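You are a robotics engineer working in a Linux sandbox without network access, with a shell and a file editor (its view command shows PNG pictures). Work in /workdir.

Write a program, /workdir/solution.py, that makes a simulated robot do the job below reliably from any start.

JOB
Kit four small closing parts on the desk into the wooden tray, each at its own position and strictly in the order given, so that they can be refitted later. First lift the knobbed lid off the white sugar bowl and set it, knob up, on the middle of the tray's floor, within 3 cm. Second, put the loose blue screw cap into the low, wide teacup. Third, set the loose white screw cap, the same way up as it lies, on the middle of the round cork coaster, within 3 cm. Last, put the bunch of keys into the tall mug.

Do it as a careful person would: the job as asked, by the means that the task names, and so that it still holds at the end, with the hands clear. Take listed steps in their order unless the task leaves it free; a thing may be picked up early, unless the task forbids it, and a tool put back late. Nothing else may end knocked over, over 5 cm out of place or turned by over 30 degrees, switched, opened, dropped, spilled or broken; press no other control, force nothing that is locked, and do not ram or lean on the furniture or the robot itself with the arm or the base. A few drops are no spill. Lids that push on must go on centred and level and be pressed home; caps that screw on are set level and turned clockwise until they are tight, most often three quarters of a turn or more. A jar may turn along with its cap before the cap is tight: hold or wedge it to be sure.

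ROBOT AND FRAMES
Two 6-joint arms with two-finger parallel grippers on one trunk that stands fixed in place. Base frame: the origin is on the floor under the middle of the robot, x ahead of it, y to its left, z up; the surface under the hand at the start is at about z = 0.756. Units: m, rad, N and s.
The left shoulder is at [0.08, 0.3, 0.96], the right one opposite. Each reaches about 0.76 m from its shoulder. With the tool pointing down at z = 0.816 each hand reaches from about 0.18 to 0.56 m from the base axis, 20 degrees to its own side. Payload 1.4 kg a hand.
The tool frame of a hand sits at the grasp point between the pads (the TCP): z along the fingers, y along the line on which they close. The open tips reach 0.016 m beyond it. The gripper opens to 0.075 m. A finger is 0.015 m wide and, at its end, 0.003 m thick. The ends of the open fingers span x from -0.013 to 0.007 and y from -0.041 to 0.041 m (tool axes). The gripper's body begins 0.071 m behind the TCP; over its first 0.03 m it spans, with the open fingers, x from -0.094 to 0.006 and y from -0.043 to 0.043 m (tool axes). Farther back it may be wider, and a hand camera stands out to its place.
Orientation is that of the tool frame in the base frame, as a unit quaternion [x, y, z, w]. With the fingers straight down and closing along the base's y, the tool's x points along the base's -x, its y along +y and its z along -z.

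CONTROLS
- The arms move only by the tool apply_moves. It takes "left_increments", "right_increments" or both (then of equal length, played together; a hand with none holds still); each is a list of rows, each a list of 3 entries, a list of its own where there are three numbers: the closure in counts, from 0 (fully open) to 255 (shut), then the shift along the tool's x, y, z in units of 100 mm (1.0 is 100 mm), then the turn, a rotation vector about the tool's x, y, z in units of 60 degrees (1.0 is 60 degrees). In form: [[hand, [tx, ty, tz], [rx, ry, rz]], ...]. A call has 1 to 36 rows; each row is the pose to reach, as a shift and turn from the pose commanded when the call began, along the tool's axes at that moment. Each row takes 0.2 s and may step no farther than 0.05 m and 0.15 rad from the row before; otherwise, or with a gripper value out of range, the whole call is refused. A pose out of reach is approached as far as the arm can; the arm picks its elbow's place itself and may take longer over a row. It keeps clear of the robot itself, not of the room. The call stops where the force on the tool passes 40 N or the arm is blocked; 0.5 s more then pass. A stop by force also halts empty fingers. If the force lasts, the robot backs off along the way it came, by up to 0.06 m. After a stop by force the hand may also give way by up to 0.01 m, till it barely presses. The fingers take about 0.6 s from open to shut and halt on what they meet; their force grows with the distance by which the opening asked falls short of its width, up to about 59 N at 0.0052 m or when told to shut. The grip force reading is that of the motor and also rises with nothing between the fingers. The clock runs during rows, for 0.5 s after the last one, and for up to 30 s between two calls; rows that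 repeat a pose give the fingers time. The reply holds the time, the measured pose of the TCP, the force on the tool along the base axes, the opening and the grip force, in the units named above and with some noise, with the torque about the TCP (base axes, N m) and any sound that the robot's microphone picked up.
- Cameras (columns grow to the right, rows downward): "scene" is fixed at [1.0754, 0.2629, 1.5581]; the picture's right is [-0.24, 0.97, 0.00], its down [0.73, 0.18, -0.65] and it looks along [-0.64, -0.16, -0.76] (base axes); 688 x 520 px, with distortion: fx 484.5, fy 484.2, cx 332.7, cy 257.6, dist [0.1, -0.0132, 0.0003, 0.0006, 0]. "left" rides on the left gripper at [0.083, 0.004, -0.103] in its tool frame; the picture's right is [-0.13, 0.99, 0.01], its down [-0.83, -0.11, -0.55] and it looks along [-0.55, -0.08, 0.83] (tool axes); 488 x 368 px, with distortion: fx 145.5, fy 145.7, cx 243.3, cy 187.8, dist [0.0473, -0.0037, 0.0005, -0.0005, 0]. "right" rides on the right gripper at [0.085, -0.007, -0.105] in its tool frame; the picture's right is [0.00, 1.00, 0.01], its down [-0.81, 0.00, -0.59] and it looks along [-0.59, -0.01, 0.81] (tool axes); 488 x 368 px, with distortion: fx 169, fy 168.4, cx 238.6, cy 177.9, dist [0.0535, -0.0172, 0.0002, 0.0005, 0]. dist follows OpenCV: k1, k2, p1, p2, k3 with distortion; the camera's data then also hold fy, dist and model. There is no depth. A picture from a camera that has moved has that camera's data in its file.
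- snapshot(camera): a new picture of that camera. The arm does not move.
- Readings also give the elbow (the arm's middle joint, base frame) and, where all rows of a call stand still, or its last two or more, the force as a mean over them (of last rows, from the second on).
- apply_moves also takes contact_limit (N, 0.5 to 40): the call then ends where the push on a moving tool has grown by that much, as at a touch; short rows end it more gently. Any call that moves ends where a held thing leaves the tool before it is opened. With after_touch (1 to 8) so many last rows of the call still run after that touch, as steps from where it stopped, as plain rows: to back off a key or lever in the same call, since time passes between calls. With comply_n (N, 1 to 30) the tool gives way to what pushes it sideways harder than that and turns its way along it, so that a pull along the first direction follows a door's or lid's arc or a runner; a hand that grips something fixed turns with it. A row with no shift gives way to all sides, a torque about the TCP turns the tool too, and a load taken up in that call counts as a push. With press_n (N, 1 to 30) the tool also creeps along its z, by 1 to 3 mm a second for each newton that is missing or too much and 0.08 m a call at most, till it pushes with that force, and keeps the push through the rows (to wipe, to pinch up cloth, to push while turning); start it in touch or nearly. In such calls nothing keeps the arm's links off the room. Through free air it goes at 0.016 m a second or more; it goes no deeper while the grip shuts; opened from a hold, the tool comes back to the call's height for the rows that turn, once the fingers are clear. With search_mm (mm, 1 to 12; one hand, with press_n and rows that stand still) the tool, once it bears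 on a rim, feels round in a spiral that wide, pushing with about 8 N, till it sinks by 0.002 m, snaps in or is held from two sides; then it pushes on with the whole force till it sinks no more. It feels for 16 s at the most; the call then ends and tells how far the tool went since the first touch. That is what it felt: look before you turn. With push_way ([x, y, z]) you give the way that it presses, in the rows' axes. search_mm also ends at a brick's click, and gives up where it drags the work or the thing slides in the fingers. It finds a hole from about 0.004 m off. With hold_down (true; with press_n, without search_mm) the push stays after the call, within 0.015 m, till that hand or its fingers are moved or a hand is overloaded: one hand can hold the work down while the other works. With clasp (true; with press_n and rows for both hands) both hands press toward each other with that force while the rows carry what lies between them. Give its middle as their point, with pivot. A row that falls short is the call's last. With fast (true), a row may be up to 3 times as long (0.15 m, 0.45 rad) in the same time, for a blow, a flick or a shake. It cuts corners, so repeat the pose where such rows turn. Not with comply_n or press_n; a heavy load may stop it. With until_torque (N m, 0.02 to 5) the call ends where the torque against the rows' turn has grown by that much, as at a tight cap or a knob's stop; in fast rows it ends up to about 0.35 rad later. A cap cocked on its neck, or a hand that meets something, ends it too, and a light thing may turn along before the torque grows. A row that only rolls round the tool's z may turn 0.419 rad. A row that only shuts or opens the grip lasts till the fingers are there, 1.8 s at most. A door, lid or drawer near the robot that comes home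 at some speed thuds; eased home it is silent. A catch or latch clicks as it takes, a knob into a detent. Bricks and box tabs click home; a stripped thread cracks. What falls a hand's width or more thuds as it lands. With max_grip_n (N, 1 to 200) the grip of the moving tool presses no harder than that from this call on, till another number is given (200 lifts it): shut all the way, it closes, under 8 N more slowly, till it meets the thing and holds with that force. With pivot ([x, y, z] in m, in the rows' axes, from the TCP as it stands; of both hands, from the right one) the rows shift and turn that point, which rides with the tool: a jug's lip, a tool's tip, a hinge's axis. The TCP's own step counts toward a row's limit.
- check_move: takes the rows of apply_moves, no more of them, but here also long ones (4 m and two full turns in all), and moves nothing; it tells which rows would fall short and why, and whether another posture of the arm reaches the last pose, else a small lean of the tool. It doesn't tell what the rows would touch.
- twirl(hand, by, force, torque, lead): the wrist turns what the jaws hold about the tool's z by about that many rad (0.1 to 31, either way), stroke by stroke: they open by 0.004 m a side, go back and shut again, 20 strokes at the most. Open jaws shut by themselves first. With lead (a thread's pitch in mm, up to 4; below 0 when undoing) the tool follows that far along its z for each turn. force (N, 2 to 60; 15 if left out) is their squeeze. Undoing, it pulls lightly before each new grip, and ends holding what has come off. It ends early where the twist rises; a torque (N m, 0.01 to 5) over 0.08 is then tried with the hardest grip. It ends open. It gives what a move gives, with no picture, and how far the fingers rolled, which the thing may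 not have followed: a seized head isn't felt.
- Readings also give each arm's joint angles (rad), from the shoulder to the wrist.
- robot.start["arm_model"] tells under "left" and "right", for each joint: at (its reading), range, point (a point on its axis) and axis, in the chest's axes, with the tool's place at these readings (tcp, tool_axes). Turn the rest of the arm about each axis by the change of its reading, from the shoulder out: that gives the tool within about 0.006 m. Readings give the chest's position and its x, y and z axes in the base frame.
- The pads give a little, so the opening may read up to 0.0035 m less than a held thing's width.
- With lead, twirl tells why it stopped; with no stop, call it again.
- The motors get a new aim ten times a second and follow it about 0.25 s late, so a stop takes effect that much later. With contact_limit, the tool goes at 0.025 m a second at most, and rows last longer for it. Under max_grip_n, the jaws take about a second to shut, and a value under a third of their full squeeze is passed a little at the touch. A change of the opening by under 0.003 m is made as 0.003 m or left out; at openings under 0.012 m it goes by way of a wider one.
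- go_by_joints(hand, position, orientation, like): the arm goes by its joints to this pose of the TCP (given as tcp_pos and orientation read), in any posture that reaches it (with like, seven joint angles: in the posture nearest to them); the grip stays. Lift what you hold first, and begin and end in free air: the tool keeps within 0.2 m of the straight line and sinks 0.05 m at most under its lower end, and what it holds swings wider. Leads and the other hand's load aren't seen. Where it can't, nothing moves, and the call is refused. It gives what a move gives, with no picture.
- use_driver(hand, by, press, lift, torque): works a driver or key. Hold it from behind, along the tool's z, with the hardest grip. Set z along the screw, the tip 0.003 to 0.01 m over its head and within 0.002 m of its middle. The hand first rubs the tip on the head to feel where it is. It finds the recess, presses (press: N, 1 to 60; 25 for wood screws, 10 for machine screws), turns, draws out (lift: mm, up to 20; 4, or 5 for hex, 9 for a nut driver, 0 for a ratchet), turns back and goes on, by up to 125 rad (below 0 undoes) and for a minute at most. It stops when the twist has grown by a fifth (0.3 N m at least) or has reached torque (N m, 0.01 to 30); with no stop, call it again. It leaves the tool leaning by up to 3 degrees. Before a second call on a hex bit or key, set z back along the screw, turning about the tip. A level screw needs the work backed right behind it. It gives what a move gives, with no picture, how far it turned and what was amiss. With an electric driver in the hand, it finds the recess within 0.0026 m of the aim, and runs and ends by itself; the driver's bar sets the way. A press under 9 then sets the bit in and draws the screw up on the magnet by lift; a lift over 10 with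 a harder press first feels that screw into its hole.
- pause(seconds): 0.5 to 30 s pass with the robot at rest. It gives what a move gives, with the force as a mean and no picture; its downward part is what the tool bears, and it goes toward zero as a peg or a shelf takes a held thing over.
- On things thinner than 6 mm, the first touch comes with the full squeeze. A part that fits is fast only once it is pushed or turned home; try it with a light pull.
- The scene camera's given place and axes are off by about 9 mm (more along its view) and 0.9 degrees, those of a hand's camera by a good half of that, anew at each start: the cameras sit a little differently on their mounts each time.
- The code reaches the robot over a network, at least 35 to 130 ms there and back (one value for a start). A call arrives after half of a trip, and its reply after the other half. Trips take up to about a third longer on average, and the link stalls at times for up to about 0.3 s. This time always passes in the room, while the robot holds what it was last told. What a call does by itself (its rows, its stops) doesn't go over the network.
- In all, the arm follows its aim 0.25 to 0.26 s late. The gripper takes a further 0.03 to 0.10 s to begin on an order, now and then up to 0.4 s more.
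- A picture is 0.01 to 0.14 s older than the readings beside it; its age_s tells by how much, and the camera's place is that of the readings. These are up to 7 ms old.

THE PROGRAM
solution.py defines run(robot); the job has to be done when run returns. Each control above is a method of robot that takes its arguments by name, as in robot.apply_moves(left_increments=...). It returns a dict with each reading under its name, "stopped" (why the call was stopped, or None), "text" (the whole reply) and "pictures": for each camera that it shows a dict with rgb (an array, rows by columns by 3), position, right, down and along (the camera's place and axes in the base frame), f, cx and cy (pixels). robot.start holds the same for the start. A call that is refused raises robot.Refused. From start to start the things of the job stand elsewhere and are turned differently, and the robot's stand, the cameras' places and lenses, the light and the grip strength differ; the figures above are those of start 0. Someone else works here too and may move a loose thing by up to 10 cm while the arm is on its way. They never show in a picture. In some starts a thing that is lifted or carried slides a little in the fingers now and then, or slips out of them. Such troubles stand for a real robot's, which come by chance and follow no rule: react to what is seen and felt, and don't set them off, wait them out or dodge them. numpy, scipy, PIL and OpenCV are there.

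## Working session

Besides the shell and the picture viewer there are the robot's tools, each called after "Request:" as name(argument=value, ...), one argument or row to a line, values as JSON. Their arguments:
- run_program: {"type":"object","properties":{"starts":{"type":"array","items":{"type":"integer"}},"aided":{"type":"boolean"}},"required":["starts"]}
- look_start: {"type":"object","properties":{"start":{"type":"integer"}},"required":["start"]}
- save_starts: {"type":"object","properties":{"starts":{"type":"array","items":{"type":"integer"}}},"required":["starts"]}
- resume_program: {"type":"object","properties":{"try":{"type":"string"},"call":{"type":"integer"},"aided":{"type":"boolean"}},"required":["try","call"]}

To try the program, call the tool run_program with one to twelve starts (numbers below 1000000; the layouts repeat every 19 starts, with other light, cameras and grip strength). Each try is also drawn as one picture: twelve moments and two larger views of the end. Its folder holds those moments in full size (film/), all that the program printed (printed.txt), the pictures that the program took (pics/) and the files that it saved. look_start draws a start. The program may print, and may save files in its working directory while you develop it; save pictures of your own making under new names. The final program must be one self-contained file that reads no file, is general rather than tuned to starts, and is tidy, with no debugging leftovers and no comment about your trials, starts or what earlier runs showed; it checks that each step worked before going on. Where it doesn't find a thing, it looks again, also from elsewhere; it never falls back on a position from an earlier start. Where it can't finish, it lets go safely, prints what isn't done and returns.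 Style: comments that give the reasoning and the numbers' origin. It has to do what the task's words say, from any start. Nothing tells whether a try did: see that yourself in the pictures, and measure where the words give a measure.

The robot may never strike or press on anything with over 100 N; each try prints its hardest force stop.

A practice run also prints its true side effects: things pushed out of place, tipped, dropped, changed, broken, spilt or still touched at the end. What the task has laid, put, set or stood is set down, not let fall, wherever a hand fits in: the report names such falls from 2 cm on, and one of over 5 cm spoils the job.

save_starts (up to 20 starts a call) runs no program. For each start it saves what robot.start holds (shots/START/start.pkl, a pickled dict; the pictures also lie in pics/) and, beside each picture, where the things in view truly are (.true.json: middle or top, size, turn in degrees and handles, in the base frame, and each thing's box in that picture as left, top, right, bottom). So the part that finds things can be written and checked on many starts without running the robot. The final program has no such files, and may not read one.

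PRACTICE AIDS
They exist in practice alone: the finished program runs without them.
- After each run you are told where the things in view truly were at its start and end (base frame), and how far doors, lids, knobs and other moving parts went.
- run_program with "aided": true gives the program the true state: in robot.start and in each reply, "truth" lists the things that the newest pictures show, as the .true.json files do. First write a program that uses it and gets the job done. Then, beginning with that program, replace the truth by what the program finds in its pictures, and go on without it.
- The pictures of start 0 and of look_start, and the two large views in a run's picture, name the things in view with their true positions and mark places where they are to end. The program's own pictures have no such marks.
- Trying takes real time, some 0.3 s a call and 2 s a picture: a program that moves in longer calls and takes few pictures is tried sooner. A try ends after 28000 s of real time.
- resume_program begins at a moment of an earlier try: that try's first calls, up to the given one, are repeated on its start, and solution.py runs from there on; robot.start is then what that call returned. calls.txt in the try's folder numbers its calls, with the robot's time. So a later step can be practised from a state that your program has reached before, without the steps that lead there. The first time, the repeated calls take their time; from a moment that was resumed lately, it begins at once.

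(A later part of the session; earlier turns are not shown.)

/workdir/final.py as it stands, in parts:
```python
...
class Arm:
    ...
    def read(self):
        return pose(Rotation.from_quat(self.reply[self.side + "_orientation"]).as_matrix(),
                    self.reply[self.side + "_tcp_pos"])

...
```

```bash
cd /workdir && cat src/p3_seeing.py
```

```text
# -------------------------------------------------------------------------------------- seeing

EDGE_BIAS_PX = 0.2   # blur makes the bright side of an edge look this much wider
HAND_PLAY = [0.003] * 3 + [0.001] * 3   # what the arm's error model leaves, anew at each pose


class Belief:
    """Named blocks of numbers with one joint Gaussian uncertainty."""

    def __init__(self):
        self.mean, self.cov, self.slots = np.zeros(0), np.zeros((0, 0)), {}
        self.found = set()
        self.reset("desk", [0.758], [0.012])   # given: about 0.756, and 1 cm more or less
        self.reset("scene", np.zeros(6), [0.012] * 3 + [0.009] * 3)
        for side in SIDES:
            # The readings' few degrees of error sit mostly in the three wrist joints. Then come a
            # turn and a shift of the whole arm, and what is left of the camera's seat.
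            self.reset(side + " joints", np.zeros(6), np.radians([0.5, 0.5, 0.5, 2.2, 2.2, 2.2]))
            self.reset(side + " arm", np.zeros(6), [0.006] * 3 + [0.006] * 3)
            self.reset(side + " seat", np.zeros(6), [0.005] * 3 + [0.0004] * 3)
            self.reset(side + " play", np.zeros(6), HAND_PLAY)

    def __getitem__(self, name):
        return self.mean[self.slots[name]]

    def reset(self, name, value, spread):
        if name not in self.slots:
            self.slots[name] = len(self.mean) + np.arange(len(value))
            self.mean, self.cov = np.pad(self.mean, (0, len(value))), np.pad(self.cov, (0, len(value)))
        slots = self.slots[name]
        self.mean[slots] = value
        self.cov[slots, :] = self.cov[:, slots] = 0
        self.loosen(name, spread)

    def loosen(self, name, spread):
        self.cov[self.slots[name], self.slots[name]] += np.square(spread)

    def place(self, name, place, rise, yaw=0.0, size=1.0):
        """Start a thing afresh; its place is loose enough for the next fit to settle it."""
        self.reset(name, [*place[:2], rise, yaw, size], [0.03, 0.03, 0.0002 + 0.02 * rise, 0.03, 0.025])
        self.found.add(name)

    def with_mean(self, mean):
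        other = copy.copy(self)
        other.mean = mean
        return other

    def true_tool(self, side, read):
        """Where the tool truly is when it reads as that pose."""
        joints = solve_arm(side, read)[0]
        bent = tool_pose(side, joints + sag(joints) + self[side + " joints"])
        error = difference(bent, tool_pose(side, joints))
        return nudged(read, error + self[side + " arm"] + self[side + " play"])

    def read_tool(self, side, true):
        """What the tool has to read in order to be truly at that pose."""
        read = true
        for _ in range(2):
            read = nudged(read, difference(true, self.true_tool(side, read)))
        return read


def gradient(image, blur=0.7):
    image = cv2.GaussianBlur(image.astype(np.float32), (0, 0), blur)
    return np.dstack([cv2.Sobel(image, -1, 1, 0), cv2.Sobel(image, -1, 0, 1)]) / 8


class View:
    """One picture with its lens. A hand's picture also has its side, read tool pose and mount."""

    def __init__(self, picture):
        self.rgb = np.ascontiguousarray(picture["rgb"], np.uint8)
        axes = np.array([picture["right"], picture["down"], picture["along"]], float).T
        self.given = pose(rotation(rotation_vector(axes)), picture["position"])
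        self.focal = np.array([picture["f"], picture.get("fy", picture["f"])])
        self.centre = np.array([picture["cx"], picture["cy"]])
        self.distortion = picture.get("dist", np.zeros(5))
        self.side = self.tool = self.mount = None
        self.covered = np.zeros(self.rgb.shape[:2], np.uint8)   # by the robot itself
        # Wood stands out from the desk in green; china and both caps from either in blue.
        self.gradients = [gradient(self.rgb[..., 1]), gradient(self.rgb[..., 2])]

    def blocks(self):
        """The blocks of the belief on which this camera's pose depends."""
        if self.side is None:
            return ["scene"]
        return [f"{self.side} {part}" for part in ("joints", "arm", "seat", "play")]

    def camera(self, belief):
        if self.side is None:
            return nudged(self.given, belief["scene"])
        seat = nudged(np.eye(4), belief[self.side + " seat"])
        return belief.true_tool(self.side, self.tool) @ seat @ self.mount

    def project(self, camera, points):
        local = (points - camera[:3, 3]) @ camera[:3, :3]
        x, y = np.moveaxis(local[..., :2] / np.maximum(local[..., 2:], 0.002), -1, 0)
        k1, k2, p1, p2, k3 = self.distortion
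        r2 = np.minimum(x * x + y * y, 4)   # the lens model holds only as far as the picture goes
        radial = 1 + r2 * (k1 + r2 * (k2 + r2 * k3))
        skew = np.clip(2 * (p1 * y + p2 * x), -0.01, 0.01)
        return np.stack([x * (radial + skew) + p2 * r2,
                         y * (radial + skew) + p1 * r2], -1) * self.focal + self.centre

    def shows(self, pixels):
        """Which pixels (a 2-D array of them) lie in the picture and not behind the robot."""
        inside = ((pixels > 2) & (pixels < np.array(self.rgb.shape[1::-1]) - 3)).all(-1)
        return inside & (sample(self.covered, pixels, cv2.INTER_NEAREST) == 0)

    def cover(self, camera, corners):
        points = fill(corners, 0.05)
        points = points[unit(points - camera[:3, 3]) @ camera[:3, 2] > 0.15]
        if len(points) > 2:
            hull = cv2.convexHull(self.project(camera, points).astype(np.int32))
            cv2.fillConvexPoly(self.covered, hull, 1)
            cv2.polylines(self.covered, [hull], True, 1, 7)

    def edge_normals(self, camera, points, dark):
        """Pixels of outline points, and the picture's directions across to their darker sides."""
        pixels = self.project(camera, points)
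        along = np.cross(dark, unit(points - camera[:3, 3]))
        along = unit(self.project(camera, points + 1e-4 * along) - pixels)
        return pixels, np.c_[-along[:, 1], along[:, 0]]

    def from_above(self, belief, points, relief=None):
        """The picture's colours at a grid of points, and which of them it really shows."""
        camera = self.camera(belief)
        pixels = self.project(camera, points)
        shown = self.shows(pixels)
        if relief is not None:
            shown &= ~relief.hides(points, camera[:3, 3])
        return sample(self.rgb, pixels), shown


def nearest_edges(slopes, pixels, normals, reach):
    """Along each normal: the offset (px) of the likeliest fall in brightness, and its weight."""
    steps = np.arange(-int(5 * reach + 2), int(5 * reach + 2) + 1) * 0.5
    fall = -(sample(slopes, pixels[:, None] + normals[:, None] * steps[:, None])
             * normals[:, None]).sum(-1)
    fall = cv2.GaussianBlur(fall, (5, 1), 1.0)
    before, here, after = fall[:, :-2], fall[:, 1:-1], fall[:, 2:]
    peaks = here * ((here > before) & (here >= after) & (here > 2))   # grain stays under 2 a pixel
    best = np.arange(len(pixels)), (peaks * np.exp(-0.5 * (steps[1:-1] / reach) ** 2)).argmax(1)
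    between = 0.25 * (before - after)[best] / np.minimum((before - 2 * here + after)[best], -1e-6)
    return steps[1:-1][best[1]] + np.clip(between, -0.5, 0.5), np.clip(peaks[best] / 10, 0, 1)


def robust_step(jacobian, offsets, weights, reach, information, strayed):
    """A Gauss-Newton step with Cauchy weights, under a prior from which the fit has strayed."""
    step = np.zeros(len(strayed))
    for _ in range(4):
        weight = weights / (1 + ((offsets - jacobian @ step) / (0.4 * reach)) ** 2)
        total = information + jacobian.T @ (jacobian * weight[:, None])
        step = np.linalg.solve(total, jacobian.T @ (weight * offsets) - information @ strayed)
    return step, total


class Outlines:
    """The outline points of some things that a view should show, and their fit to its edges."""

    def __init__(self, belief, view, names, relief):
        self.view, self.names = view, list(names)
        eye = view.camera(belief)[:3, 3]
        points, dark, self.totals = [], [], []
        for name in self.names:
            frame = thing_pose(belief, name)
            edges = SHAPES[name].outline(apply(inv(frame), eye))
            own, across = (np.vstack(part) for part in zip(*edges))
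            free = ~relief.hides(apply(frame, own)[None], eye, name)[0] if len(own) else []
            points.append(own[free])
            dark.append(across[free])
            self.totals.append(len(own))
        self.owner = np.repeat(np.arange(len(points)), [len(p) for p in points])
        self.channel = np.array([name != "tray" for name in self.names], int)[self.owner]
        self.points, self.dark = points, dark

    def _placed(self, belief):
        frames = [thing_pose(belief, name) for name in self.names]
        return (np.vstack([apply(f, p) for f, p in zip(frames, self.points)]),
                np.vstack([d @ f[:3, :3].T for f, d in zip(frames, self.dark)]))

    def match(self, belief, reach):
        """Normals, offsets to the edges found and their weights, and which points are in view."""
        pixels, normals = self.view.edge_normals(self.view.camera(belief), *self._placed(belief))
        offsets, weights, shown = np.zeros((3, len(pixels)))
        for channel in np.unique(self.channel):
            use = self.channel == channel
            shown[use] = self.view.shows(pixels[None, use])[0]
            offsets[use], weights[use] = nearest_edges(self.view.gradients[channel], pixels[use],
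                                                       normals[use], reach)
        return normals, offsets - EDGE_BIAS_PX, weights * shown, shown > 0

    def support(self, belief):
        """For each thing: points on an edge, points in view, and points in all."""
        _, offsets, weights, shown = self.match(belief, 1.5)
        hits = np.minimum(2 * weights, 1) * np.exp(-(offsets / 1.2) ** 2)
        return {name: (hits[self.owner == k].sum(), shown[self.owner == k].sum(), self.totals[k])
                for k, name in enumerate(self.names)}

    def jacobian(self, belief, blocks):
        """How the points' pixels move with each number in these blocks of the belief."""
        camera, points = self.view.camera(belief), self._placed(belief)[0]
        pixels = self.view.project(camera, points)
        result = np.zeros(pixels.shape + belief.mean.shape)
        for name in blocks:
            for slot in belief.slots[name]:
                other = belief.with_mean(belief.mean + 1e-6 * (np.arange(len(belief.mean)) == slot))
                moved = (self.view.project(camera, self._placed(other)[0]) if name in (*SHAPES, "desk")
                         else self.view.project(self.view.camera(other), points))
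                result[..., slot] = (moved - pixels) / 1e-6
        return result

    def fit(self, prior, mean, reaches, blocks=None):
        """The prior belief updated by the edges near the outlines, starting the search at mean.

        With blocks, only those are fitted and all else is taken as it stands.
        """
        free = np.concatenate([prior.slots[name] for name in blocks or prior.slots])
        information = inv(prior.cov[np.ix_(free, free)])
        belief = copy.deepcopy(prior.with_mean(mean))
        moves = self.jacobian(belief, blocks or self.names + self.view.blocks() + ["desk"])[..., free]
        for reach in reaches:
            normals, offsets, weights, _ = self.match(belief, reach)
            step, total = robust_step(np.einsum("na,nad->nd", normals, moves), offsets, weights,
                                      reach, information, (belief.mean - prior.mean)[free])
            belief.mean[free] += step
        if blocks is None:
            belief.cov = inv(total)
            belief.cov = (belief.cov + belief.cov.T) / 2
        return belief

    def guesses(self, belief):
        """Means from which to start a fit: the belief's own and, if that may be many pixels off,
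        the best of a random search along the six ways in which the picture is least certain."""
        pixels, normals = self.view.edge_normals(self.view.camera(belief), *self._placed(belief))
        use = self.view.shows(pixels[None])[0]
        root = np.linalg.cholesky(belief.cov)
        moves = self.jacobian(belief, self.names + self.view.blocks() + ["desk"])[use] @ root
        if use.sum() < 20 or np.sqrt((moves ** 2).sum((1, 2)).mean()) < 3:
            return [belief.mean]
        ways = np.linalg.svd(moves.reshape(-1, len(root)), full_matrices=False)[2][:6]
        moves = (moves @ ways.T).reshape(-1, 6).astype(np.float32)
        sector = np.round(np.arctan2(normals[use, 1], normals[use, 0]) * 6 / np.pi) % 12
        group = (12 * self.channel[use] + sector).astype(int)
        random = np.random.default_rng(0)
        best = np.zeros((1, 6))
        for spread, slack, keep in ((1.2, 6, 60), (0.4, 3, 30), (0.15, 2, 10), (0.06, 1, 2)):
            draws = best[random.integers(len(best), size=4000)]
            draws = draws + spread * random.standard_normal(draws.shape)
            tried = pixels[use] + (draws @ moves.T).reshape(len(draws), -1, 2)
            score = -0.5 * (draws ** 2).sum(1)
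            for g in np.unique(group):
                nearness = self._edge_map(g // 12, g % 12 * np.pi / 6, slack)
                score += sample(nearness, tried[:, group == g], cv2.INTER_NEAREST).sum(1)
            best = draws[np.argsort(-score)[:keep]]
        return [belief.mean] + list(belief.mean + best @ ways @ root.T)

    def _edge_map(self, channel, angle, slack):
        """Near 1 within slack pixels of an edge that gets darker in that direction."""
        slopes = self.view.gradients[channel]
        fall = -(slopes @ np.array([np.cos(angle), np.sin(angle)], np.float32))
        aside = abs(slopes @ np.array([-np.sin(angle), np.cos(angle)], np.float32))
        strength = np.clip((fall - 1.5 * aside - 1.5) / 6, 0, 1) * (self.view.covered == 0)
        return cv2.GaussianBlur(cv2.dilate(strength, disc(slack)), (0, 0), 0.7 * slack)


def is_confirmed(hits, shown, total):
    return shown >= 0.4 * total and hits >= max(0.5 * shown, 5)


def register(belief, view):
    """The belief updated by a view and the things that it confirms; None if nothing fits."""
    names = [name for name in SHAPES if name in belief.found and SHAPES[name].outline]
    outlines = Outlines(belief, view, names, Relief(belief))
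    if len(outlines.owner) < 20:
        return None
    fits = [outlines.fit(belief, mean, (4, 3, 2, 1.5)) for mean in outlines.guesses(belief)]
    rough = max(fits, key=lambda fit: sum(hits for hits, _, _ in outlines.support(fit).values()))
    # A thing that is no longer where it was must not pull the fit toward stray edges.
    support = {name: count for name, count in outlines.support(rough).items()
               if count[0] > 0.35 * count[1]}
    if sum(hits for hits, _, _ in support.values()) < 20:
        return None
    outlines = Outlines(rough, view, support, Relief(rough))
    result = outlines.fit(belief, rough.mean, (1.5, 1.2))
    support = outlines.support(result)
    return result, {name for name, count in support.items() if name == "tray" or is_confirmed(*count)}


def fit_mount(views, mount):
    """A hand camera's true pose in tool axes, from the open fingers' outline; None if unclear.

    In the mean of several views the fingers stay sharp while the room behind them blurs.
    """
    view = views[0]
    grey = np.mean([v.rgb.mean(2) for v in views], 0)
    points, dark = (np.vstack(part) for part in zip(*finger_outline(FULL_GAP, mount[:3, 3])))
    spread = np.array([0.006] * 3 + [0.006] * 3)   # given: a good half of 0.9 degrees and 9 mm
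    shifts = np.column_stack(combinations(*[np.arange(-14, 15) * 0.0015] * 3))
    normals = view.edge_normals(mount, points, dark)[1]
    fall = -(sample(gradient(grey, 1.5), view.project(mount, points - shifts[:, None])) * normals).sum(-1)
    change = np.r_[0, 0, 0, shifts[np.clip(fall, -2, 5).sum(1).argmax()]]
    slopes = 2 * gradient(grey)   # the fingers are dim, and the mean has little grain
    for reach in (3, 2, 1.5, 1, 1):
        pixels, normals = view.edge_normals(nudged(mount, change), points, dark)
        offsets, weights = nearest_edges(slopes, pixels, normals, reach)
        moves = [(view.project(nudged(mount, change + 1e-6 * way), points) - pixels) / 1e-6
                 for way in np.eye(6)]
        change += robust_step((np.array(moves) * normals).sum(-1).T, offsets - EDGE_BIAS_PX,
                              4 * weights, reach, np.diag(spread ** -2.0), change)[0]
    on_edge = (weights > 0) & (abs(offsets - EDGE_BIAS_PX) < 0.8)
    return nudged(mount, change) if on_edge.mean() > 0.7 else None
```

```bash
cd /workdir && cat src/p4_finding.py
```

```text
# ------------------------------------------------------------------------------------- finding

SEARCH_MARGIN = 0.25   # parts lie within 0.1 of the tray, and may be moved or roll farther


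def peaks(score, count, apart):
    """Rows and columns of the highest scores, at least that many cells apart."""
    rows, columns = np.nonzero((score == cv2.dilate(score, disc(apart))) & (score > 0))
    order = np.argsort(-score[rows, columns])[:count]
    return list(zip(rows[order], columns[order]))


def smooth_over(values, shown, cells):
    """A local mean of the values that are shown."""
    weight = shown.astype(np.float32)
    if values.ndim == 3:
        weight = np.dstack([weight] * values.shape[2])
    return (cv2.GaussianBlur(values * weight, (0, 0), cells)
            / (cv2.GaussianBlur(weight, (0, 0), cells) + 1e-6))


def find_tray(belief, view):
    """Place and yaw of the tray-sized rectangle that best holds the yellowish cells, or None."""
    grid = Grid((0.6, 0), 0.65, 0.005)
    rgb, shown = view.from_above(belief, grid.at_height(belief["desk"][0] + 0.8 * TRAY_SIDE))
    red, green, blue = np.moveaxis(rgb.astype(np.float32), -1, 0)
    # The yellowness of the desk stays under 0.1, that of the tray's wood is over 0.2.
    wood = np.clip(((green - blue) / (green + blue + 20) - 0.15) / 0.05, -1, 1)
    wood = np.where((red > green) & (red > 50), wood, -1) * shown
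    places = Grid((0, 0), 0.32, grid.cell).places
    best = (0.3, None)
    for yaw in np.radians(np.arange(0, 180, 1.5)):
        beyond = (abs(places @ about(Z, yaw)[:2, :2]) - TRAY_HALF).max(-1)
        kernel = (np.where(abs(beyond) < 0.03, -np.sign(beyond), 0.2 * (beyond < 0))).astype(np.float32)
        score = cv2.filter2D(wood, -1, kernel / abs(kernel).sum(), borderType=cv2.BORDER_CONSTANT)
        if score.max() > best[0]:
            best = score.max(), (grid.places[np.unravel_index(score.argmax(), score.shape)], yaw)
    return best[1]


def has_colour(name, rgb):
    """Whether a colour suits the inside of that thing's rim, under any cast of the light."""
    red, green, blue = np.moveaxis(np.asarray(rgb, float), -1, 0)
    blueness = (blue - red) / (blue + red + 20)
    if name == "blue cap":
        return (blueness > 0.13) & (green > 1.15 * red)
    least = -0.35 if name in CUPS else -0.2   # a cup's inside mirrors the wood
    return (blueness > least) & (blueness < 0.13) & (green > 0.72 * red) & (green > 45)


def rim_candidates(belief, view, name, rise):
    """Places where a circle like the thing's rim is brighter inside than outside."""
    radius, height = SHAPES[name].rim
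    grid = Grid(belief["tray"], TRAY_HALF[0] + SEARCH_MARGIN, 0.002)
    rgb, shown = view.from_above(belief, grid.at_height(belief["desk"][0] + rise + height))
    slopes = gradient(rgb[..., 2], 1.0)
    slopes *= (shown / (norm(slopes, axis=-1) + 3))[..., None]
    places = Grid((0, 0), radius + 0.008, grid.cell).places
    # A cup's rim is a thin bright ring, so it has a second edge toward the shaded inside.
    edges = [(0.003, 1), (-0.003, -0.7)] if name in CUPS else [(0.001, 1)]
    ring = sum(weight * np.exp(-0.5 * ((norm(places, axis=-1) - radius - offset) / 0.0015) ** 2)
               for offset, weight in edges)
    kernel = (-unit(places) * (ring / abs(ring).sum())[..., None]).astype(np.float32)
    score = sum(cv2.filter2D(slopes[..., k], -1, kernel[..., k]) for k in (0, 1))
    coloured = has_colour(name, rgb).astype(np.float32)
    score *= smooth_over(coloured, shown, 0.4 * radius / grid.cell) > 0.6
    score *= (score > 0.2) & (beyond_tray(belief, grid.places) < SEARCH_MARGIN)
    return [grid.places[cell] for cell in peaks(score, 6, 5)]


def is_taken(belief, view, name, others):
    """Whether the thing's rim, as the view sees it, is really the rim of one of the others."""
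    eye = view.camera(belief)[:3, 3]
    ray = apply(thing_pose(belief, name), SHAPES[name].rim[1] * Z) - eye
    for other in others:
        if SHAPES[other].rim:
            middle = apply(thing_pose(belief, other), SHAPES[other].rim[1] * Z)
            if norm(eye + ray * (middle[2] - eye[2]) / ray[2] - middle) < SHAPES[other].rim[0]:
                return True
    return False


def hollowness(belief, view, name):
    """By what share a round thing is darker a little inside its rim than on it."""
    radius, height = SHAPES[name].rim
    rings = [circle(radius - inward, height, 36) for inward in (0.001, 0.002, 0.003, 0.008)]
    rgb, shown = view.from_above(belief, apply(thing_pose(belief, name), rings))
    grey = rgb.mean(2)[:, shown.all(0)] + 1
    return 1 - np.median(grey[-1] / grey[:-1].max(0)) if grey.size else 0


def find_round(belief, view, name, confirmed):
    """The best fit of a round thing's whole outline: its quality and its numbers, or None."""
    relief = Relief(belief, without=set(SHAPES) - confirmed)
    starts = [(place, float(floor_rise(belief, place)))
              for place in rim_candidates(belief, view, name, TRAY_FLOOR / 2)]
    if name == "lid":
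        starts += [(place, LID_SEAT) for place in rim_candidates(belief, view, name, LID_SEAT)
                   if beyond_tray(belief, place) > 0]
    fits = []
    for place, rise in starts:
        names = [name, "bowl"] if rise == LID_SEAT else [name]
        if name == "lid" and "bowl" not in (*names, *belief.found):
            continue   # until the bowl has been seen, the lid is looked for on it
        trial = copy.deepcopy(belief)
        for part in names:
            trial.place(part, trial[name] if part == "bowl" else place, rise * (part == name))
            outlines = Outlines(trial, view, [part], relief)
            trial = outlines.fit(trial, trial.mean, (4, 3, 2, 1.5) if part == name else (1.5,), [part])
        if name == "lid" and hollowness(trial, view, name) > 0.15:
            continue   # the lid stays under 0.1; the open bowl has the same rim and about 0.4
        support = Outlines(trial, view, names, relief).support(trial)
        hits, shown, _ = np.sum(list(support.values()), 0)
        if (is_confirmed(*support[name]) and hits > 0.6 * shown and abs(trial[name][4] - 1) < 0.1
                and not is_taken(trial, view, name, confirmed)):
            fits.append((hits / (shown + 10) - 2 * abs(trial[name][4] - 1), trial[name]))
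    return max(fits, key=lambda fit: fit[0], default=None)


def floor_view(belief, view, grid, name):
    """The bare desk and tray floor from above, where the view shows them steeply enough."""
    bare = copy.copy(belief)
    bare.found = belief.found - {name}
    relief = Relief(bare)
    points = grid.at_height(relief.desk + floor_rise(bare, grid.places) + SHAPES[name].top[1][0] * 0.6)
    rgb, shown = view.from_above(belief, points, relief)
    shown &= sample(relief.height, relief.grid.cells(points)) < points[..., 2]
    shown &= unit(view.camera(belief)[:3, 3] - points)[..., 2] > 0.45
    shown &= beyond_tray(belief, grid.places) < SEARCH_MARGIN
    return rgb, cv2.erode(shown.astype(np.uint8), disc(round(0.004 / grid.cell))) > 0


def find_coaster(belief, view):
    """The coaster's place, or None. Cork has the tray's colour, but is speckled in all directions."""
    grid = Grid(belief["tray"], 0.3, 0.002)
    rgb, shown = floor_view(belief, view, grid, "coaster")
    red, green, blue = np.moveaxis(cv2.GaussianBlur(rgb.astype(np.float32), (0, 0), 1.5), -1, 0)
    shown &= beyond_tray(belief, grid.places) < 0
    shown &= cv2.erode(((green > 1.1 * blue + 4) & (red > green)).astype(np.uint8), disc(2)) > 0
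    if not shown.any():
        return None
    # Speckle is the contrast in the weakest direction: wood grain and edges have only one.
    gx, gy = np.moveaxis(gradient(np.cbrt(rgb[..., 1:].mean(2)), 0.5), -1, 0)
    xx, xy, yy = (smooth_over(product, shown, 1.5) for product in (gx * gx, gx * gy, gy * gy))
    speckle = np.sqrt(np.maximum((xx + yy) / 2 - np.hypot((xx - yy) / 2, xy), 1e-6))
    cork = np.clip(speckle / np.quantile(speckle[shown], 0.35) - 2.5, -1, 1) * shown   # cork has 4 times wood's
    window = norm(Grid((0, 0), 0.06, grid.cell).places, axis=-1) < COASTER_RADIUS + 0.005
    score = cv2.filter2D(cork.astype(np.float32), -1, (window / window.sum()).astype(np.float32))
    cell = np.unravel_index(score.argmax(), score.shape)
    note("coaster", score[cell], grid.places[cell])
    if score[cell] > 0.5:
        return grid.places[cell]
    # A glimpse past the hand is enough to tell that it still lies where it did.
    if score[cell] > 0.15 and "coaster" in belief.found:
        if norm(grid.places[cell] - belief["coaster"][:2]) < 0.012:
            return belief["coaster"][:2]
    return None


def keys_template(cell, yaw, mirrored):
    """The keys' look from above in the three measures of KEY_LOOKS, and a round window."""
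    per_mm, half = 2, 44
    image = np.zeros((2 * half * per_mm + 1,) * 2 + (3,), np.float32)

    def cells(points):
        return np.round((np.array(points) * [1, -1 if mirrored else 1] + half) * per_mm).astype(np.int32)

    cv2.circle(image, cells(KEY_RING[0]).tolist(), round(KEY_RING[1] * per_mm), KEY_LOOKS["steel"], 2)
    for look, blades in KEY_BLADES.items():
        cv2.polylines(image, cells(blades), False, KEY_LOOKS[look], 8 * per_mm)
    for look, corners in KEY_HEADS.items():
        cv2.fillPoly(image, [cells(corners)], KEY_LOOKS[look])
    places = Grid((0, 0), (half - 2) / 1000, cell).places
    image = sample(cv2.GaussianBlur(image, (0, 0), 600 * cell * per_mm),
                   (1000 * places @ about(Z, yaw)[:2, :2] + half) * per_mm)
    window = (norm(places, axis=-1) < (half - 2) / 1000).astype(np.float32)
    image = (image - image[window > 0].mean(0)) * window[..., None]
    return image / np.sqrt((image ** 2).sum((0, 1))), window


def small_blue_patches(rgb, cell):
    """Where blue shows in patches that are no larger than the keys."""
    blue = (rgb[..., 2] + 12.0 > 1.16 * (rgb[..., 0] + 12.0)).astype(np.uint8)
    _, labels, stats, _ = cv2.connectedComponentsWithStats(blue)
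    return blue * (stats[labels, cv2.CC_STAT_AREA] * cell ** 2 < 0.05 ** 2)


def match_keys(belief, view, grid, yaws):
    """The best correlation of the keys' look, either face up, with the view: score, place, yaw."""
    rgb, shown = floor_view(belief, view, grid, "keys")
    filled = np.where(shown[..., None], rgb, smooth_over(rgb, shown, 0.015 / grid.cell))
    ground = cv2.medianBlur(filled.astype(np.uint8), 2 * round(0.04 / grid.cell) + 1)
    red, green, blue = np.moveaxis(np.log((rgb + np.float32(12)) / (ground + np.float32(12))), -1, 0)
    looks = [np.clip(look, -limit, limit) * shown
             for look, limit in ((blue - red, 1.2), (green - red, 0.6), (green, 0.8))]
    window = keys_template(grid.cell, 0, False)[1]
    # The small constant keeps a blank patch of wood from correlating by its grain alone.
    scales = [np.sqrt(np.maximum(cv2.filter2D(look ** 2, -1, window)
                                 - cv2.filter2D(look, -1, window) ** 2 / window.sum(), 0)
                      + 0.03 ** 2 * window.sum()) for look in looks]
    on_tray = beyond_tray(belief, grid.places) < 0
    # The blue cover on one key tells them from other shiny things; at least 5 x 5 mm of it show.
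    cover = cv2.filter2D(small_blue_patches(rgb, grid.cell) * shown, cv2.CV_32F, window) * grid.cell ** 2
    best = (-1,)
    for yaw, mirrored in itertools.product(yaws, (False, True)):
        template = keys_template(grid.cell, yaw, mirrored)[0]
        cool, grey, bright = (cv2.filter2D(looks[k], -1, template[..., k]) / scales[k] for k in range(3))
        # Metal is brighter than the dark desk, but no brighter than the tray.
        score = np.where(on_tray, (cool + grey) / 2, (cool + grey + bright) / 3) * (cover > 0.005 ** 2)
        cell = np.unravel_index(score.argmax(), score.shape)
        if score[cell] > best[0]:
            best = score[cell], grid.places[cell], yaw
    return best


def find_keys(belief, view):
    """The keys' place and yaw, or None."""
    # The keys score about 0.75, less beside a glare; a bottle with a blue label reaches 0.56.
    grids = [(Grid(belief["tray"], TRAY_HALF[0] + SEARCH_MARGIN, 0.002), 0.62)]
    if "keys" in belief.found:
        grids.insert(0, (Grid(belief["keys"], 0.08, 0.002), 0.5))
    for grid, least in grids:
        _, place, yaw = match_keys(belief, view, grid, np.radians(np.arange(0, 360, 12)))
        score, *found = match_keys(belief, view, Grid(place, 0.07, 0.001), yaw + np.radians(np.arange(-12, 13, 2)))
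        note("keys", score, found)
        if score > least:
            return found
    return None


def lies_in_cup(belief, view, name, cup):
    """Whether a part shows through a cup's mouth: the blue cap by its colour, the keys as thin
    streaks that are darker against the china than its own shading ever gets."""
    radius, height = SHAPES[cup].rim
    middle = apply(thing_pose(belief, cup), height * Z)
    grid = Grid(middle, radius, 0.001)
    rgb, shown = view.from_above(belief, grid.at_height(middle[2]))
    shown &= norm(grid.places - middle[:2], axis=-1) < radius - 0.006
    if name == "blue cap":
        return (shown & has_colour(name, rgb)).sum() > 50
    grey = cv2.GaussianBlur(rgb.mean(2), (0, 0), 1) + 8
    return (shown & (grey < 0.72 * cv2.morphologyEx(grey, cv2.MORPH_CLOSE, disc(7)))).sum() > 5


class Sight:
    """All that the pictures have told so far."""

    def __init__(self):
        self.belief = Belief()

    def take_in(self, view, wanted):
        """Update the belief by a view, search it for the wanted things that aren't where they
        were, and return the names of the things that it shows."""
        if view.side:
            self.belief.reset(view.side + " play", np.zeros(6), HAND_PLAY)
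        for name in self.belief.found:   # anything may have been nudged since the last picture
            self.belief.loosen(name, [0.0003, 0.0003, 0, 0.0005, 0])
        result = register(self.belief, view) if "tray" in self.belief.found else None
        if view.side is None and (result is None or "tray" not in result[1]):
            tray = find_tray(self.belief, view)
            if tray is not None:
                self.belief.place("tray", tray[0], 0, tray[1])
                result = register(self.belief, view)
        if result is None:
            if view.side is None:
                return set()
            result = self.belief, set()   # the arm's readings alone place a hand's camera
        if self._search_round(view, *result, wanted):
            result = register(self.belief, view) or result
        self.belief, seen = result
        return seen | self._search_flat(view, wanted)

    def _search_round(self, view, fitted, confirmed, wanted):
        """Find the missing round things, the clearest first, since their rims look alike."""
        confirmed = set(confirmed)
        missing = [name for name in SHAPES if name in wanted and SHAPES[name].rim and name not in confirmed]
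        any_found = False
        while missing:
            fits = {name: fit for name in missing if (fit := find_round(fitted, view, name, confirmed))}
            note("round", fits)
            missing = sorted(fits, key=lambda name: -fits[name][0])
            if missing:
                name = missing.pop(0)
                numbers = fits[name][1]
                on_bowl = name == "lid" and numbers[2] > LID_SEAT / 2
                fitted.place(name, numbers, LID_SEAT if on_bowl else float(floor_rise(fitted, numbers)))
                if on_bowl:
                    fitted.place("bowl", numbers, 0)
                confirmed.add(name)
                self.belief, any_found = fitted, True
        return any_found

    def _search_flat(self, view, wanted):
        seen = set()
        if "coaster" in wanted and (place := find_coaster(self.belief, view)) is not None:
            self.belief.place("coaster", place, TRAY_FLOOR)
            seen.add("coaster")
        if "keys" in wanted and (keys := find_keys(self.belief, view)) is not None:
            place, yaw = keys
            self.belief.place("keys", place, float(floor_rise(self.belief, place)), yaw)
            seen.add("keys")
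        return seen
```

```bash
cd /workdir && cat src/p5_planning.py src/p6_moving.py
```

```text
# ------------------------------------------------------------------------------------ planning

# goal:    where it belongs, and slack: how far from the goal's middle it may be set.
# hull:    its lowest outer points.
# pinches: spots (x, y) by which it can be held, each with the pads' direction if that isn't free.
# width:   how wide it is there, and spare: how much wider the jaws may be on the way down.
# band:    the heights from the fingertips up to the top of what they pinch.
# force:   the squeeze; thin caps give under a hard one.
Part = namedtuple("Part", "goal slack hull pinches width spare band force")
CAP_HULL = np.vstack([circle(CAP_RADIUS, 0, 12), circle(CAP_RADIUS, CAP_HEIGHT, 12)])
LID_HULL = np.vstack([circle(0.039, 0.006, 24), circle(0.031, 0, 24)])
MIDDLE = [((0, 0), None)]
# Only the two upper blades have parallel edges that stand clear of the desk; on the stepped heads
# the fingers would climb. Either blade can be taken from both ends.
BLADES = [(spot, angle + end) for end in (0, np.pi)
          for spot, angle in (((0.025, 0.0005), 0), ((0.019, 0.0245), np.radians(35)))]
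PARTS = {
    "lid": Part("tray", 0.02, LID_HULL, MIDDLE, KNOB_WIDTH, 0.018, (0.022, 0.037), 40),
    "blue cap": Part("teacup", 0.016, CAP_HULL, MIDDLE, 0.032, 0.018, (0.002, CAP_HEIGHT), 22),
    "white cap": Part("coaster", 0.018, CAP_HULL, MIDDLE, 0.032, 0.018, (0.002, CAP_HEIGHT), 22),
    "keys": Part("mug", 0.009, KEY_HULL, BLADES, 0.008, 0.011, (-0.001, 0.003), 30),
}
HOVER = 0.045        # how high over its grip or release the hand stops to look
LOOK_GAP = 0.05      # wide enough for the camera to see a whole part between the fingers
LET_GO = 0.005       # how much wider than a part the jaws open to free it
LEAST_REACH = 0.003  # room to the arm's limits that a pose needs, for the last corrections
STOPOVER_COST = 1.0  # what setting a part down on the way has to save
MARGINS = np.array([0.002, 0.004, 0.006, 0.010, 0.016])

# A way to hold a part with level jaws: the tool leans toward the angle, in the part's frame.
Hold = namedtuple("Hold", "side spot angle lean")
Grip = namedtuple("Grip", "cost hold tool gap")
Release = namedtuple("Release", "cost tool hover")


class Obstacles:
    """The relief with all that else may be in a hand's way, padded by each of the margins."""

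    def __init__(self, belief, without=()):
        relief = Relief(belief, without)
        self.grid, places = relief.grid, relief.grid.places
        height = relief.height

        def raise_to(where, level):
            height[where] = np.maximum(height[where], level)

        # The crossbar that carries the arms.
        raise_to((places[..., 0] < 0.17) & (abs(places[..., 1]) < 0.44), 0.87)
        # Glasses and the like aren't looked for: assume them behind the tray and well beside it.
        along, across = np.moveaxis(tray_coordinates(belief, places), -1, 0)
        behind = across * tray_coordinates(belief, (0, 0))[1] < 0
        beside = (abs(along) > TRAY_HALF[0] + 0.2) & (abs(across) < TRAY_HALF[1])
        raise_to((behind & (beyond_tray(belief, places) > 0.02)) | beside, relief.desk + 0.12)
        # Nor are the cups' handles: they reach 0.037 beyond the rim and end 0.008 below it.
        for cup in belief.found & set(CUPS):
            radius, rim = SHAPES[cup].rim
            out = norm(places - belief[cup][:2], axis=-1) - radius
            raise_to((out > 0) & (out < 0.037), apply(thing_pose(belief, cup), (rim - 0.008) * Z)[2])
        self.padded = np.dstack([cv2.dilate(height, disc(round(m / self.grid.cell))) for m in MARGINS])

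    def headroom(self, tools, points):
        """How far points that ride on each tool can sink, with each margin of room at their sides."""
        placed = apply(tools.astype(np.float32), points.astype(np.float32))
        cells = np.clip(self.grid.cells(placed) + 0.5, 0, len(self.padded) - 1).astype(int)
        return (placed[..., 2:] - self.padded[cells[..., 1], cells[..., 0]]).min(-2)

    def clearance(self, tools, points, touching=False):
        """The widest margin that is free all round; touching points need none underneath."""
        return (MARGINS * (self.headroom(tools, points) > (-0.002 if touching else MARGINS))).max(-1)


def shortage(room, least, scale):
    """A cost of 1 at the least room that will do; it fades with more and is endless with less."""
    return np.where(room >= least, np.exp((least - np.maximum(room, least)) / scale), np.inf)


def spread_of(a, b):
    """How far poses lie apart, with a radian counted as 0.1 m."""
    return norm(difference(a, b) * np.repeat([0.1, 1], 3), axis=-1)


class Planner:
    """Chooses how to grip a part and how to let go of it. Costs of about 1 mark real risks."""

    def __init__(self, belief, name, arms):
        self.belief, self.name, self.part, self.arms = belief, name, PARTS[name], arms
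        self.obstacles = Obstacles(belief, without=[name])
        self.thing = thing_pose(belief, name)

    def reach_cost(self, side, tools, hover):
        """Grows near the arm's limits, at the pose and above it, and a little with the way there,
        so that a hand that already hovers over a good pose keeps to it."""
        above = shifted(tools, np.multiply.outer(hover, Z))
        room = np.minimum(*(solve_arm(side, self.belief.read_tool(side, t))[1] for t in (tools, above)))
        away = spread_of(above, self.belief.true_tool(side, self.arms[side].read))
        return shortage(room, LEAST_REACH, 0.008) + 0.3 * np.minimum(away / 0.03, 1)

    def try_hold(self, hold, places, yaws):
        """Costs, tool poses and openings for taking or leaving the part at these places and yaws."""
        part, size = self.part, self.belief[self.name][4]
        pad = fill(FINGER, 0.002) * [1, 0, 1] @ leaning(0, hold.lean).T
        lowest = pad[:, 2].min()
        pinch = [pad[pad[:, 2] < lowest + np.ptp(part.band), 0].mean(), 0, lowest]
        headings = yaws + hold.angle
        spots = places + size * about(Z, yaws) @ [*hold.spot, part.band[0]]
        tools = pose(leaning(headings, hold.lean), spots - about(Z, headings) @ pinch)
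        # A leaning finger stands on its corner, so the lower the part, the less of it the pad meets.
        costs = (self.reach_cost(hold.side, tools, HOVER) + hold.lean ** 2 * 0.008 / np.ptp(part.band)
                 + 0.1 * (1 - np.cos(headings - heading_to(hold.side, places))))
        gaps = np.full(len(tools), size * part.width + part.spare)
        if (near := np.isfinite(costs)).any():
            mount, clearance = self.arms[hold.side].mount, self.obstacles.clearance

            def tightness(tools, gap):
                fingers, rest = hand_points(gap, mount)
                return (shortage(clearance(tools, fingers, touching=True), 0.002, 0.002)
                        + shortage(clearance(tools, rest), 0.004, 0.004))

            least = size * part.width + 0.010
            wide, narrow = tightness(tools[near], gaps[0]), tightness(tools[near], least) + 0.3
            costs[near] += np.minimum(wide, narrow) + tightness(shifted(tools[near], HOVER * Z), LOOK_GAP)
            gaps[near] = np.where(narrow < wide, least, gaps[near])
        return costs, tools, gaps

    def grip(self, hold):
        """That hold on the part as it lies, from the best side if its angle is free; or None."""
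        angles = np.radians(np.arange(-180, 180, 6)) if hold.angle is None else np.array([hold.angle])
        costs, tools, gaps = self.try_hold(hold._replace(angle=angles), self.thing[:3, 3], self.belief[self.name][3])
        best = costs.argmin()
        return cheapest([Grip(costs[best], hold._replace(angle=angles[best]), tools[best], gaps[best])])

    def release(self, side, held):
        """The best pose in which to let go at the goal, with the part at pose held in the tool."""
        part, obstacles = self.part, self.obstacles
        goal, in_cup = goal_of(self.belief, self.name), part.goal in CUPS
        leans = np.arange(0, 86, 4) if in_cup else np.degrees(level_lean(held)) + np.arange(-6, 7, 3)
        turn, lean, roll = np.radians(combinations(np.arange(-60, 61, 15 if in_cup else 7.5), leans,
                                                   (-30, -15, 0, 15, 30) if self.name == "keys" else 0))
        axes = leaning(heading_to(side, goal) + turn, lean, roll)
        offsets = np.vstack([np.zeros(3), circle(0.4, 0, 6), circle(0.7, 0, 8), circle(1, 0, 8)])
        offsets = part.slack * offsets @ about(Z, heading_to(side, goal)).T
        hull = apply(held, part.hull)
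        tools = pose(axes, goal + (0.07 if self.name == "keys" else 0.02) * Z - axes @ hull.mean(0))
        possible = solve_arm(side, tools)[1] > -0.03
        if self.name == "keys":
            # Lying flat they span the mug, so they go in steeply and with their narrow end first.
            possible &= axes[:, 2] @ unit(held[:3, 0]) > 0.65
        near, offset = combinations(np.flatnonzero(possible), range(len(offsets)))
        if len(near) == 0:
            return None
        tools = shifted(tools[near], offsets[offset])
        # Lower each pose until the part, the opened fingers or the rest of the hand would touch.
        fingers, rest = hand_points(part.width + LET_GO, self.arms[side].mount)
        margin = 2 if self.name == "keys" else 0   # the keys' seat in the fingers is less certain
        sink = np.minimum(obstacles.headroom(tools, np.vstack([hull, fingers]))[:, margin],
                          obstacles.headroom(tools, rest)[:, 2] - MARGINS[2] - 1e-4)
        tools = shifted(tools, -sink[:, None] * Z)
        heights = apply(tools, hull)[..., 2] - goal[2]
        tilt = np.arccos(np.clip(tools[:, 2, :3] @ unit(held[:3, 2]), -1, 1))
        hover = np.full(len(tools), HOVER)
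        if in_cup:
            hover = np.maximum(SHAPES[part.goal].rim[1] + 0.012 - heights.min(1), 0.02)
        if self.name == "keys":
            cost = (heights.mean(1) - 0.06) / 0.03 + (np.maximum(np.radians(65) - tilt, 0) / 0.35) ** 2
        else:
            fall = (heights.mean(1) - part.hull[:, 2].mean()) / (0.02 if in_cup else 0.006)
            cost = np.where(in_cup | (fall < 2.5), fall ** 2, np.inf) + (tilt / (1.5 if in_cup else 0.2)) ** 2
        cost += (self.reach_cost(side, tools, hover) + 0.1 * (turn ** 2 + roll ** 2)[near]
                 + shortage(obstacles.clearance(tools, rest), 0.004, 0.004)
                 + (0.3 if in_cup else 0.8) * (norm(offsets[offset], axis=-1) / part.slack) ** 2)
        best = cost.argmin()
        return cheapest([Release(cost[best], tools[best], hover[best])])

    def free_places(self):
        """The part's own place, and the bare ones in the tray and in the row of parts before it."""
        front = np.sign(tray_coordinates(self.belief, (0, 0))[1])
        along, across = combinations(np.linspace(-0.15, 0.15, 7), front * np.array([0.03, 0.09, 0.23]))
        places = apply(thing_pose(self.belief, "tray"), np.c_[along, across, 0 * along])
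        places[:, 2] += floor_rise(self.belief, places)
        footprint = np.vstack([circle(radius, 0, 16) for radius in (0.012, 0.036)])
        bare = self.obstacles.headroom(pose(np.eye(3), places), footprint)[:, -1] > -0.002
        return np.vstack([self.thing[:3, 3], places[bare]])

    def transfer(self):
        """The grip that, with all that follows, costs least; None if there is none.

        With it comes a stopover if no one grip does well at both ends: the tool pose at which to
        set the part down, turned or nearer, for a better grip or for the other hand.
        """
        holds = [Hold(side, spot, angle, lean) for side in SIDES for spot, angle in self.part.pinches
                 for lean in np.radians(np.arange(0, 61, 5))]

        @functools.cache
        def release_cost(hold):
            tool = self.try_hold(hold._replace(angle=hold.angle or 0), self.thing[:3, 3], self.belief[self.name][3:4])[1][0]
            release = self.release(hold.side, inv(tool) @ self.thing)
            return release.cost if release else np.inf

        grips = {hold: grip for hold in holds if (grip := self.grip(hold))}
        direct = cheapest(grip._replace(cost=grip.cost + release_cost(hold)) for hold, grip in grips.items())
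        if not grips or direct and direct.cost < 3:
            return direct, None
        places, yaws = self.free_places(), np.radians(np.arange(0, 360, 15))
        stands = np.repeat(places, len(yaws), 0), np.tile(yaws, len(places))
        tried = {hold: self.try_hold(hold._replace(angle=hold.angle or 0), *stands) for hold in holds}
        onward = np.min([tried[hold][0] + release_cost(hold) for hold in holds], 0).reshape(len(places), -1)
        if self.part.pinches is MIDDLE:
            onward[:] = onward.min(1, keepdims=True)
        options = []
        for hold, grip in grips.items():
            costs = grip.cost + tried[hold][0] + onward.ravel() + STOPOVER_COST
            options.append((costs.min(), grip, tried[hold][1][costs.argmin()]))
        cost, grip, stopover = min(options, key=lambda option: option[0])
        return (grip._replace(cost=cost), stopover) if cost < (direct.cost if direct else np.inf) else (direct, None)


def level_lean(held):
    """The lean at which a part that sits at this pose in the tool is level."""
    return np.arctan2(-held[0, 2], -held[2, 2])


def cheapest(options):
    return min((option for option in options if option and np.isfinite(option.cost)),
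               key=lambda option: option.cost, default=None)


def goal_of(belief, name):
    """The middle of the surface on which a part is to end."""
    goal = PARTS[name].goal
    height = CUP_FLOOR if goal in CUPS else COASTER_HEIGHT if goal == "coaster" else TRAY_FLOOR
    return apply(thing_pose(belief, goal), height * Z)


# -------------------------------------------------------------------------------------- moving

ROW_SHIFT, ROW_TURN = 0.03, 0.12   # a calm pace, well inside a row's limits of 0.05 and 0.15
ROWS_PER_CALL = 36
LEAD_LIMIT = np.repeat([0.05, 0.016], 3)


class Setback(Exception):
    """Something didn't go as planned; the step may be tried again."""


def in_rows(way):
    """Poses along a way (a function of fractions from 0 to 1), one for each row."""
    for count in itertools.count(1):
        poses = way(np.linspace(0, 1, count + 1)[:, None])
        steps = difference(poses[1:], poses[:-1])
        if norm(steps[:, :3], axis=1).max() <= ROW_TURN and norm(steps[:, 3:], axis=1).max() <= ROW_SHIFT:
            return list(poses[1:])


def straight_way(a, b):
    return in_rows(lambda part: nudged(a, part * difference(b, a)))


def joint_way(side, a, b):
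    """The way on which all joints turn evenly; it never leaves their ranges."""
    start, end = solve_arm(side, a)[0], solve_arm(side, b)[0]
    return in_rows(lambda part: tool_pose(side, start + part * (end - start)))


def lowest_clear_way(side, start, end, is_clear):
    """Up, across and down again, no higher than needed: what slips then falls least far."""
    for rise in np.arange(0, 0.2, 0.015):
        level = min(start[2, 3], end[2, 3]) + rise
        stops = [start] + [shifted(p, max(level - p[2, 3], 0) * Z) for p in (start, end)] + [end]
        legs = [(a, b) for a, b in zip(stops, stops[1:]) if spread_of(a, b) > 0] or [(start, end)]
        way = np.array([start] + [p for a, b in legs for p in joint_way(side, a, b)])
        if is_clear(np.concatenate([way[1:], nudged(way[:-1], difference(way[1:], way[:-1]) / 2)])):
            break
    return list(way[1:])


class Arm:
    """One arm; poses are as it reads them."""

    def __init__(self, robot, side):
        self.robot, self.side, self.reply = robot, side, robot.start
        self.commanded = self.read   # rows count from here, not from where the arm has got to
        self.lead = np.zeros(6)      # how far the command has to run ahead, against friction
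        self.opening = FULL_GAP
        self.given_mount = self.mount = inv(self.read) @ View(robot.start["pictures"][side]).given
        self.calibrated = False

    @property
    def read(self):
        return pose(Rotation.from_quat(self.reply[self.side + "_orientation"]).as_matrix(),
                    self.reply[self.side + "_tcp_pos"])

    @property
    def gap(self):
        return self.reply[self.side + "_finger_gap"]

    def follow(self, poses, **options):
        counts = round(255 * (1 - self.opening / FULL_GAP))
        poses = straight_way(self.commanded, poses[0]) + poses[1:]
        # Far beyond its limits the arm would take another posture and sweep the desk on the way.
        if solve_arm(self.side, np.array(poses))[1].min() < -0.025:
            self.lead[:] = 0
            raise Setback(f"the {self.side} arm can't reach its pose")
        for first in range(0, len(poses), ROWS_PER_CALL):
            part = np.array(poses[first:first + ROWS_PER_CALL])
            rows = [[counts, (step[:3, 3] / 0.1).tolist(), (rotation_vector(step[:3, :3]) / (np.pi / 3)).tolist()]
                    for step in inv(self.commanded) @ part]
            try:
                self.reply = self.robot.apply_moves(**{self.side + "_increments": rows}, **options)
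            except self.robot.Refused as refusal:
                raise Setback(f"a move of the {self.side} arm was refused: {refusal}") from refusal
            self.commanded = self.read if self.reply["stopped"] else part[-1]
            note("move", self, len(rows))
            if self.reply["stopped"]:
                self.lead[:] = 0
                raise Setback(f"the {self.side} arm was stopped: {self.reply['stopped']}")

    def travel(self, way):
        self.lead[:] = 0
        self.follow(way)

    def set_jaws(self, opening, rest_rows=1, **options):
        self.opening = min(opening, FULL_GAP)
        self.follow([self.commanded] * (1 + rest_rows), **options)

    def home_in(self, target, tries=1):
        """Go straight to a pose and make up for what friction holds back; gives the miss left."""
        for _ in range(tries):
            self.follow([nudged(target, self.lead)])
            miss = difference(target, self.read)
            if norm(miss[3:]) < 0.0012 and norm(miss[:3]) < 0.015:
                break
            # Friction accounts for about 0.006; the cap keeps a blocked hand's push to some newtons.
            self.lead = np.clip(self.lead + miss, -LEAD_LIMIT, LEAD_LIMIT)
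        return miss[3:]

    def lower_to(self, target):
        """Come down on a pose in shrinking stages, so that the last ones need no correction."""
        height = self.read[2, 3] - target[2, 3]
        for stage, tries in ((height, 3), (0.04, 2), (0.022, 3), (0.011, 2), (0.005, 1), (0, 2)):
            if stage <= height:
                miss = self.home_in(shifted(target, stage * Z), tries)
                note("stage", stage, miss)
                if miss[2] < -0.007 and self.home_in(shifted(target, stage * Z), 2)[2] < -0.007:
                    break   # more than friction holds it up
        return self.read[2, 3] - target[2, 3]

    def rise(self, height):
        """Straight up, as far as the joints allow."""
        way = [shifted(self.read, h * Z) for h in np.arange(0.008, height + 0.008, 0.008)]
        self.travel([self.read] + [p for p in way if solve_arm(self.side, p)[1] > -0.005])

    def blocks(self, belief):
        """Corners of the hand's and the links' blocks, as they truly stand."""
        tool = belief.true_tool(self.side, self.read)
        joints = arm_points(self.side, solve_arm(self.side, tool)[0])
        aside = unit(np.cross(Z, joints[0] - ARM_AXIS[self.side]))
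        links = [a + block([0, -1, -1], [1, 1, 1]) @ [b - a, 0.04 * aside, 0.04 * unit(np.cross(b - a, aside))]
                 for a, b in zip(joints, joints[1:])]
        return links + [apply(tool, part) for part in gripper_blocks(self.gap) + rear_blocks(self.mount)]
```

```bash
cd /workdir && cp -r src src_bak2 && grep -n '.\{101,\}' src/p*.py | awk -F: '{print $1":"$2}' | tr '\n' ' '; cat dev/ed.py; cat > dev/unused.py <<'E'
import ast,collections,re
s=open('/workdir/final.py').read();t=ast.parse(s)
words=collections.Counter(re.findall(r'[A-Za-z_]\w*',s))
for n in ast.walk(t):
    if isinstance(n,(ast.FunctionDef,ast.ClassDef)) and words[n.name]<2 and not n.name.startswith('__'): print('unused def',n.name)
    if isinstance(n,ast.FunctionDef):
        st={x.id for x in ast.walk(n) if isinstance(x,ast.Name) and isinstance(x.ctx,ast.Store)}|{a.arg for a in n.args.args}
        ld={x.id for x in ast.walk(n) if isinstance(x,ast.Name) and isinstance(x.ctx,ast.Load)}
        u=st-ld-{'_','self'}
        if u: print('unused local',n.name,u)
ld={x.id for x in ast.walk(t) if isinstance(x,ast.Name) and isinstance(x.ctx,ast.Load)}
for n in t.body:
    if isinstance(n,ast.Assign):
        for x in ast.walk(n):
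            if isinstance(x,ast.Name) and isinstance(x.ctx,ast.Store) and x.id not in ld: print('unused global',x.id)
    if isinstance(n,(ast.Import,ast.ImportFrom)):
        for a in n.names:
            if (a.asname or a.name) not in ld: print('unused import',a.name)
E
python3 dev/unused.py; python3 -c "import black" ; python3 -c "import yapf"; python3 -c "import autopep8"
```

```text
src/p2_shapes.py:143 src/p2_shapes.py:172 src/p2_shapes.py:190 src/p2_shapes.py:215 src/p2_shapes.py:236 src/p3_seeing.py:29 src/p3_seeing.py:40 src/p3_seeing.py:208 src/p3_seeing.py:221 src/p3_seeing.py:287 src/p3_seeing.py:301 src/p4_finding.py:34 src/p4_finding.py:109 src/p4_finding.py:125 src/p4_finding.py:134 src/p4_finding.py:146 src/p4_finding.py:166 src/p4_finding.py:168 src/p4_finding.py:193 src/p4_finding.py:203 src/p4_finding.py:207 src/p4_finding.py:209 src/p4_finding.py:224 src/p4_finding.py:276 src/p4_finding.py:279 src/p4_finding.py:286 src/p5_planning.py:58 src/p5_planning.py:59 src/p5_planning.py:62 src/p5_planning.py:69 src/p5_planning.py:94 src/p5_planning.py:99 src/p5_planning.py:107 src/p5_planning.py:108 src/p5_planning.py:121 src/p5_planning.py:127 src/p5_planning.py:128 src/p5_planning.py:130 src/p5_planning.py:136 src/p5_planning.py:138 src/p5_planning.py:164 src/p5_planning.py:167 src/p5_planning.py:177 src/p5_planning.py:190 src/p5_planning.py:195 src/p5_planning.py:200 src/p5_planning.py:205 src/p5_planning.py:206 src/p5_planning.py:214 src/p6_moving.py:17 src/p6_moving.py:72 src/p6_moving.py:99 src/p6_moving.py:124 src/p6_moving.py:126 src/p7_job.py:44 src/p7_job.py:62 src/p7_job.py:67 src/p7_job.py:114 src/p7_job.py:137 src/p7_job.py:200 src/p7_job.py:231 src/p7_job.py:270 src/p7_job.py:271 def sub(p,*pairs):
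    import glob
    p=glob.glob(f'/workdir/src/{p}_*.py')[0];s=open(p).read()
    for a,b in pairs:
        if isinstance(a,tuple):
            assert s.count(a[0])==1,(p,a,s.count(a[0]))
            i=s.index(a[0]);j=s.index(a[1],i) if a[1] else len(s);s=s[:i]+b+s[j:]
        else:
            assert s.count(a)==1,(p,a,s.count(a))
            s=s.replace(a,b)
    open(p,'w').write(s)Traceback (most recent call last):
  File "<string>", line 1, in <module>
    import black
ModuleNotFoundError: No module named 'black'
Traceback (most recent call last):
  File "<string>", line 1, in <module>
    import yapf
ModuleNotFoundError: No module named 'yapf'
Traceback (most recent call last):
  File "<string>", line 1, in <module>
    import autopep8
ModuleNotFoundError: No module named 'autopep8'
```

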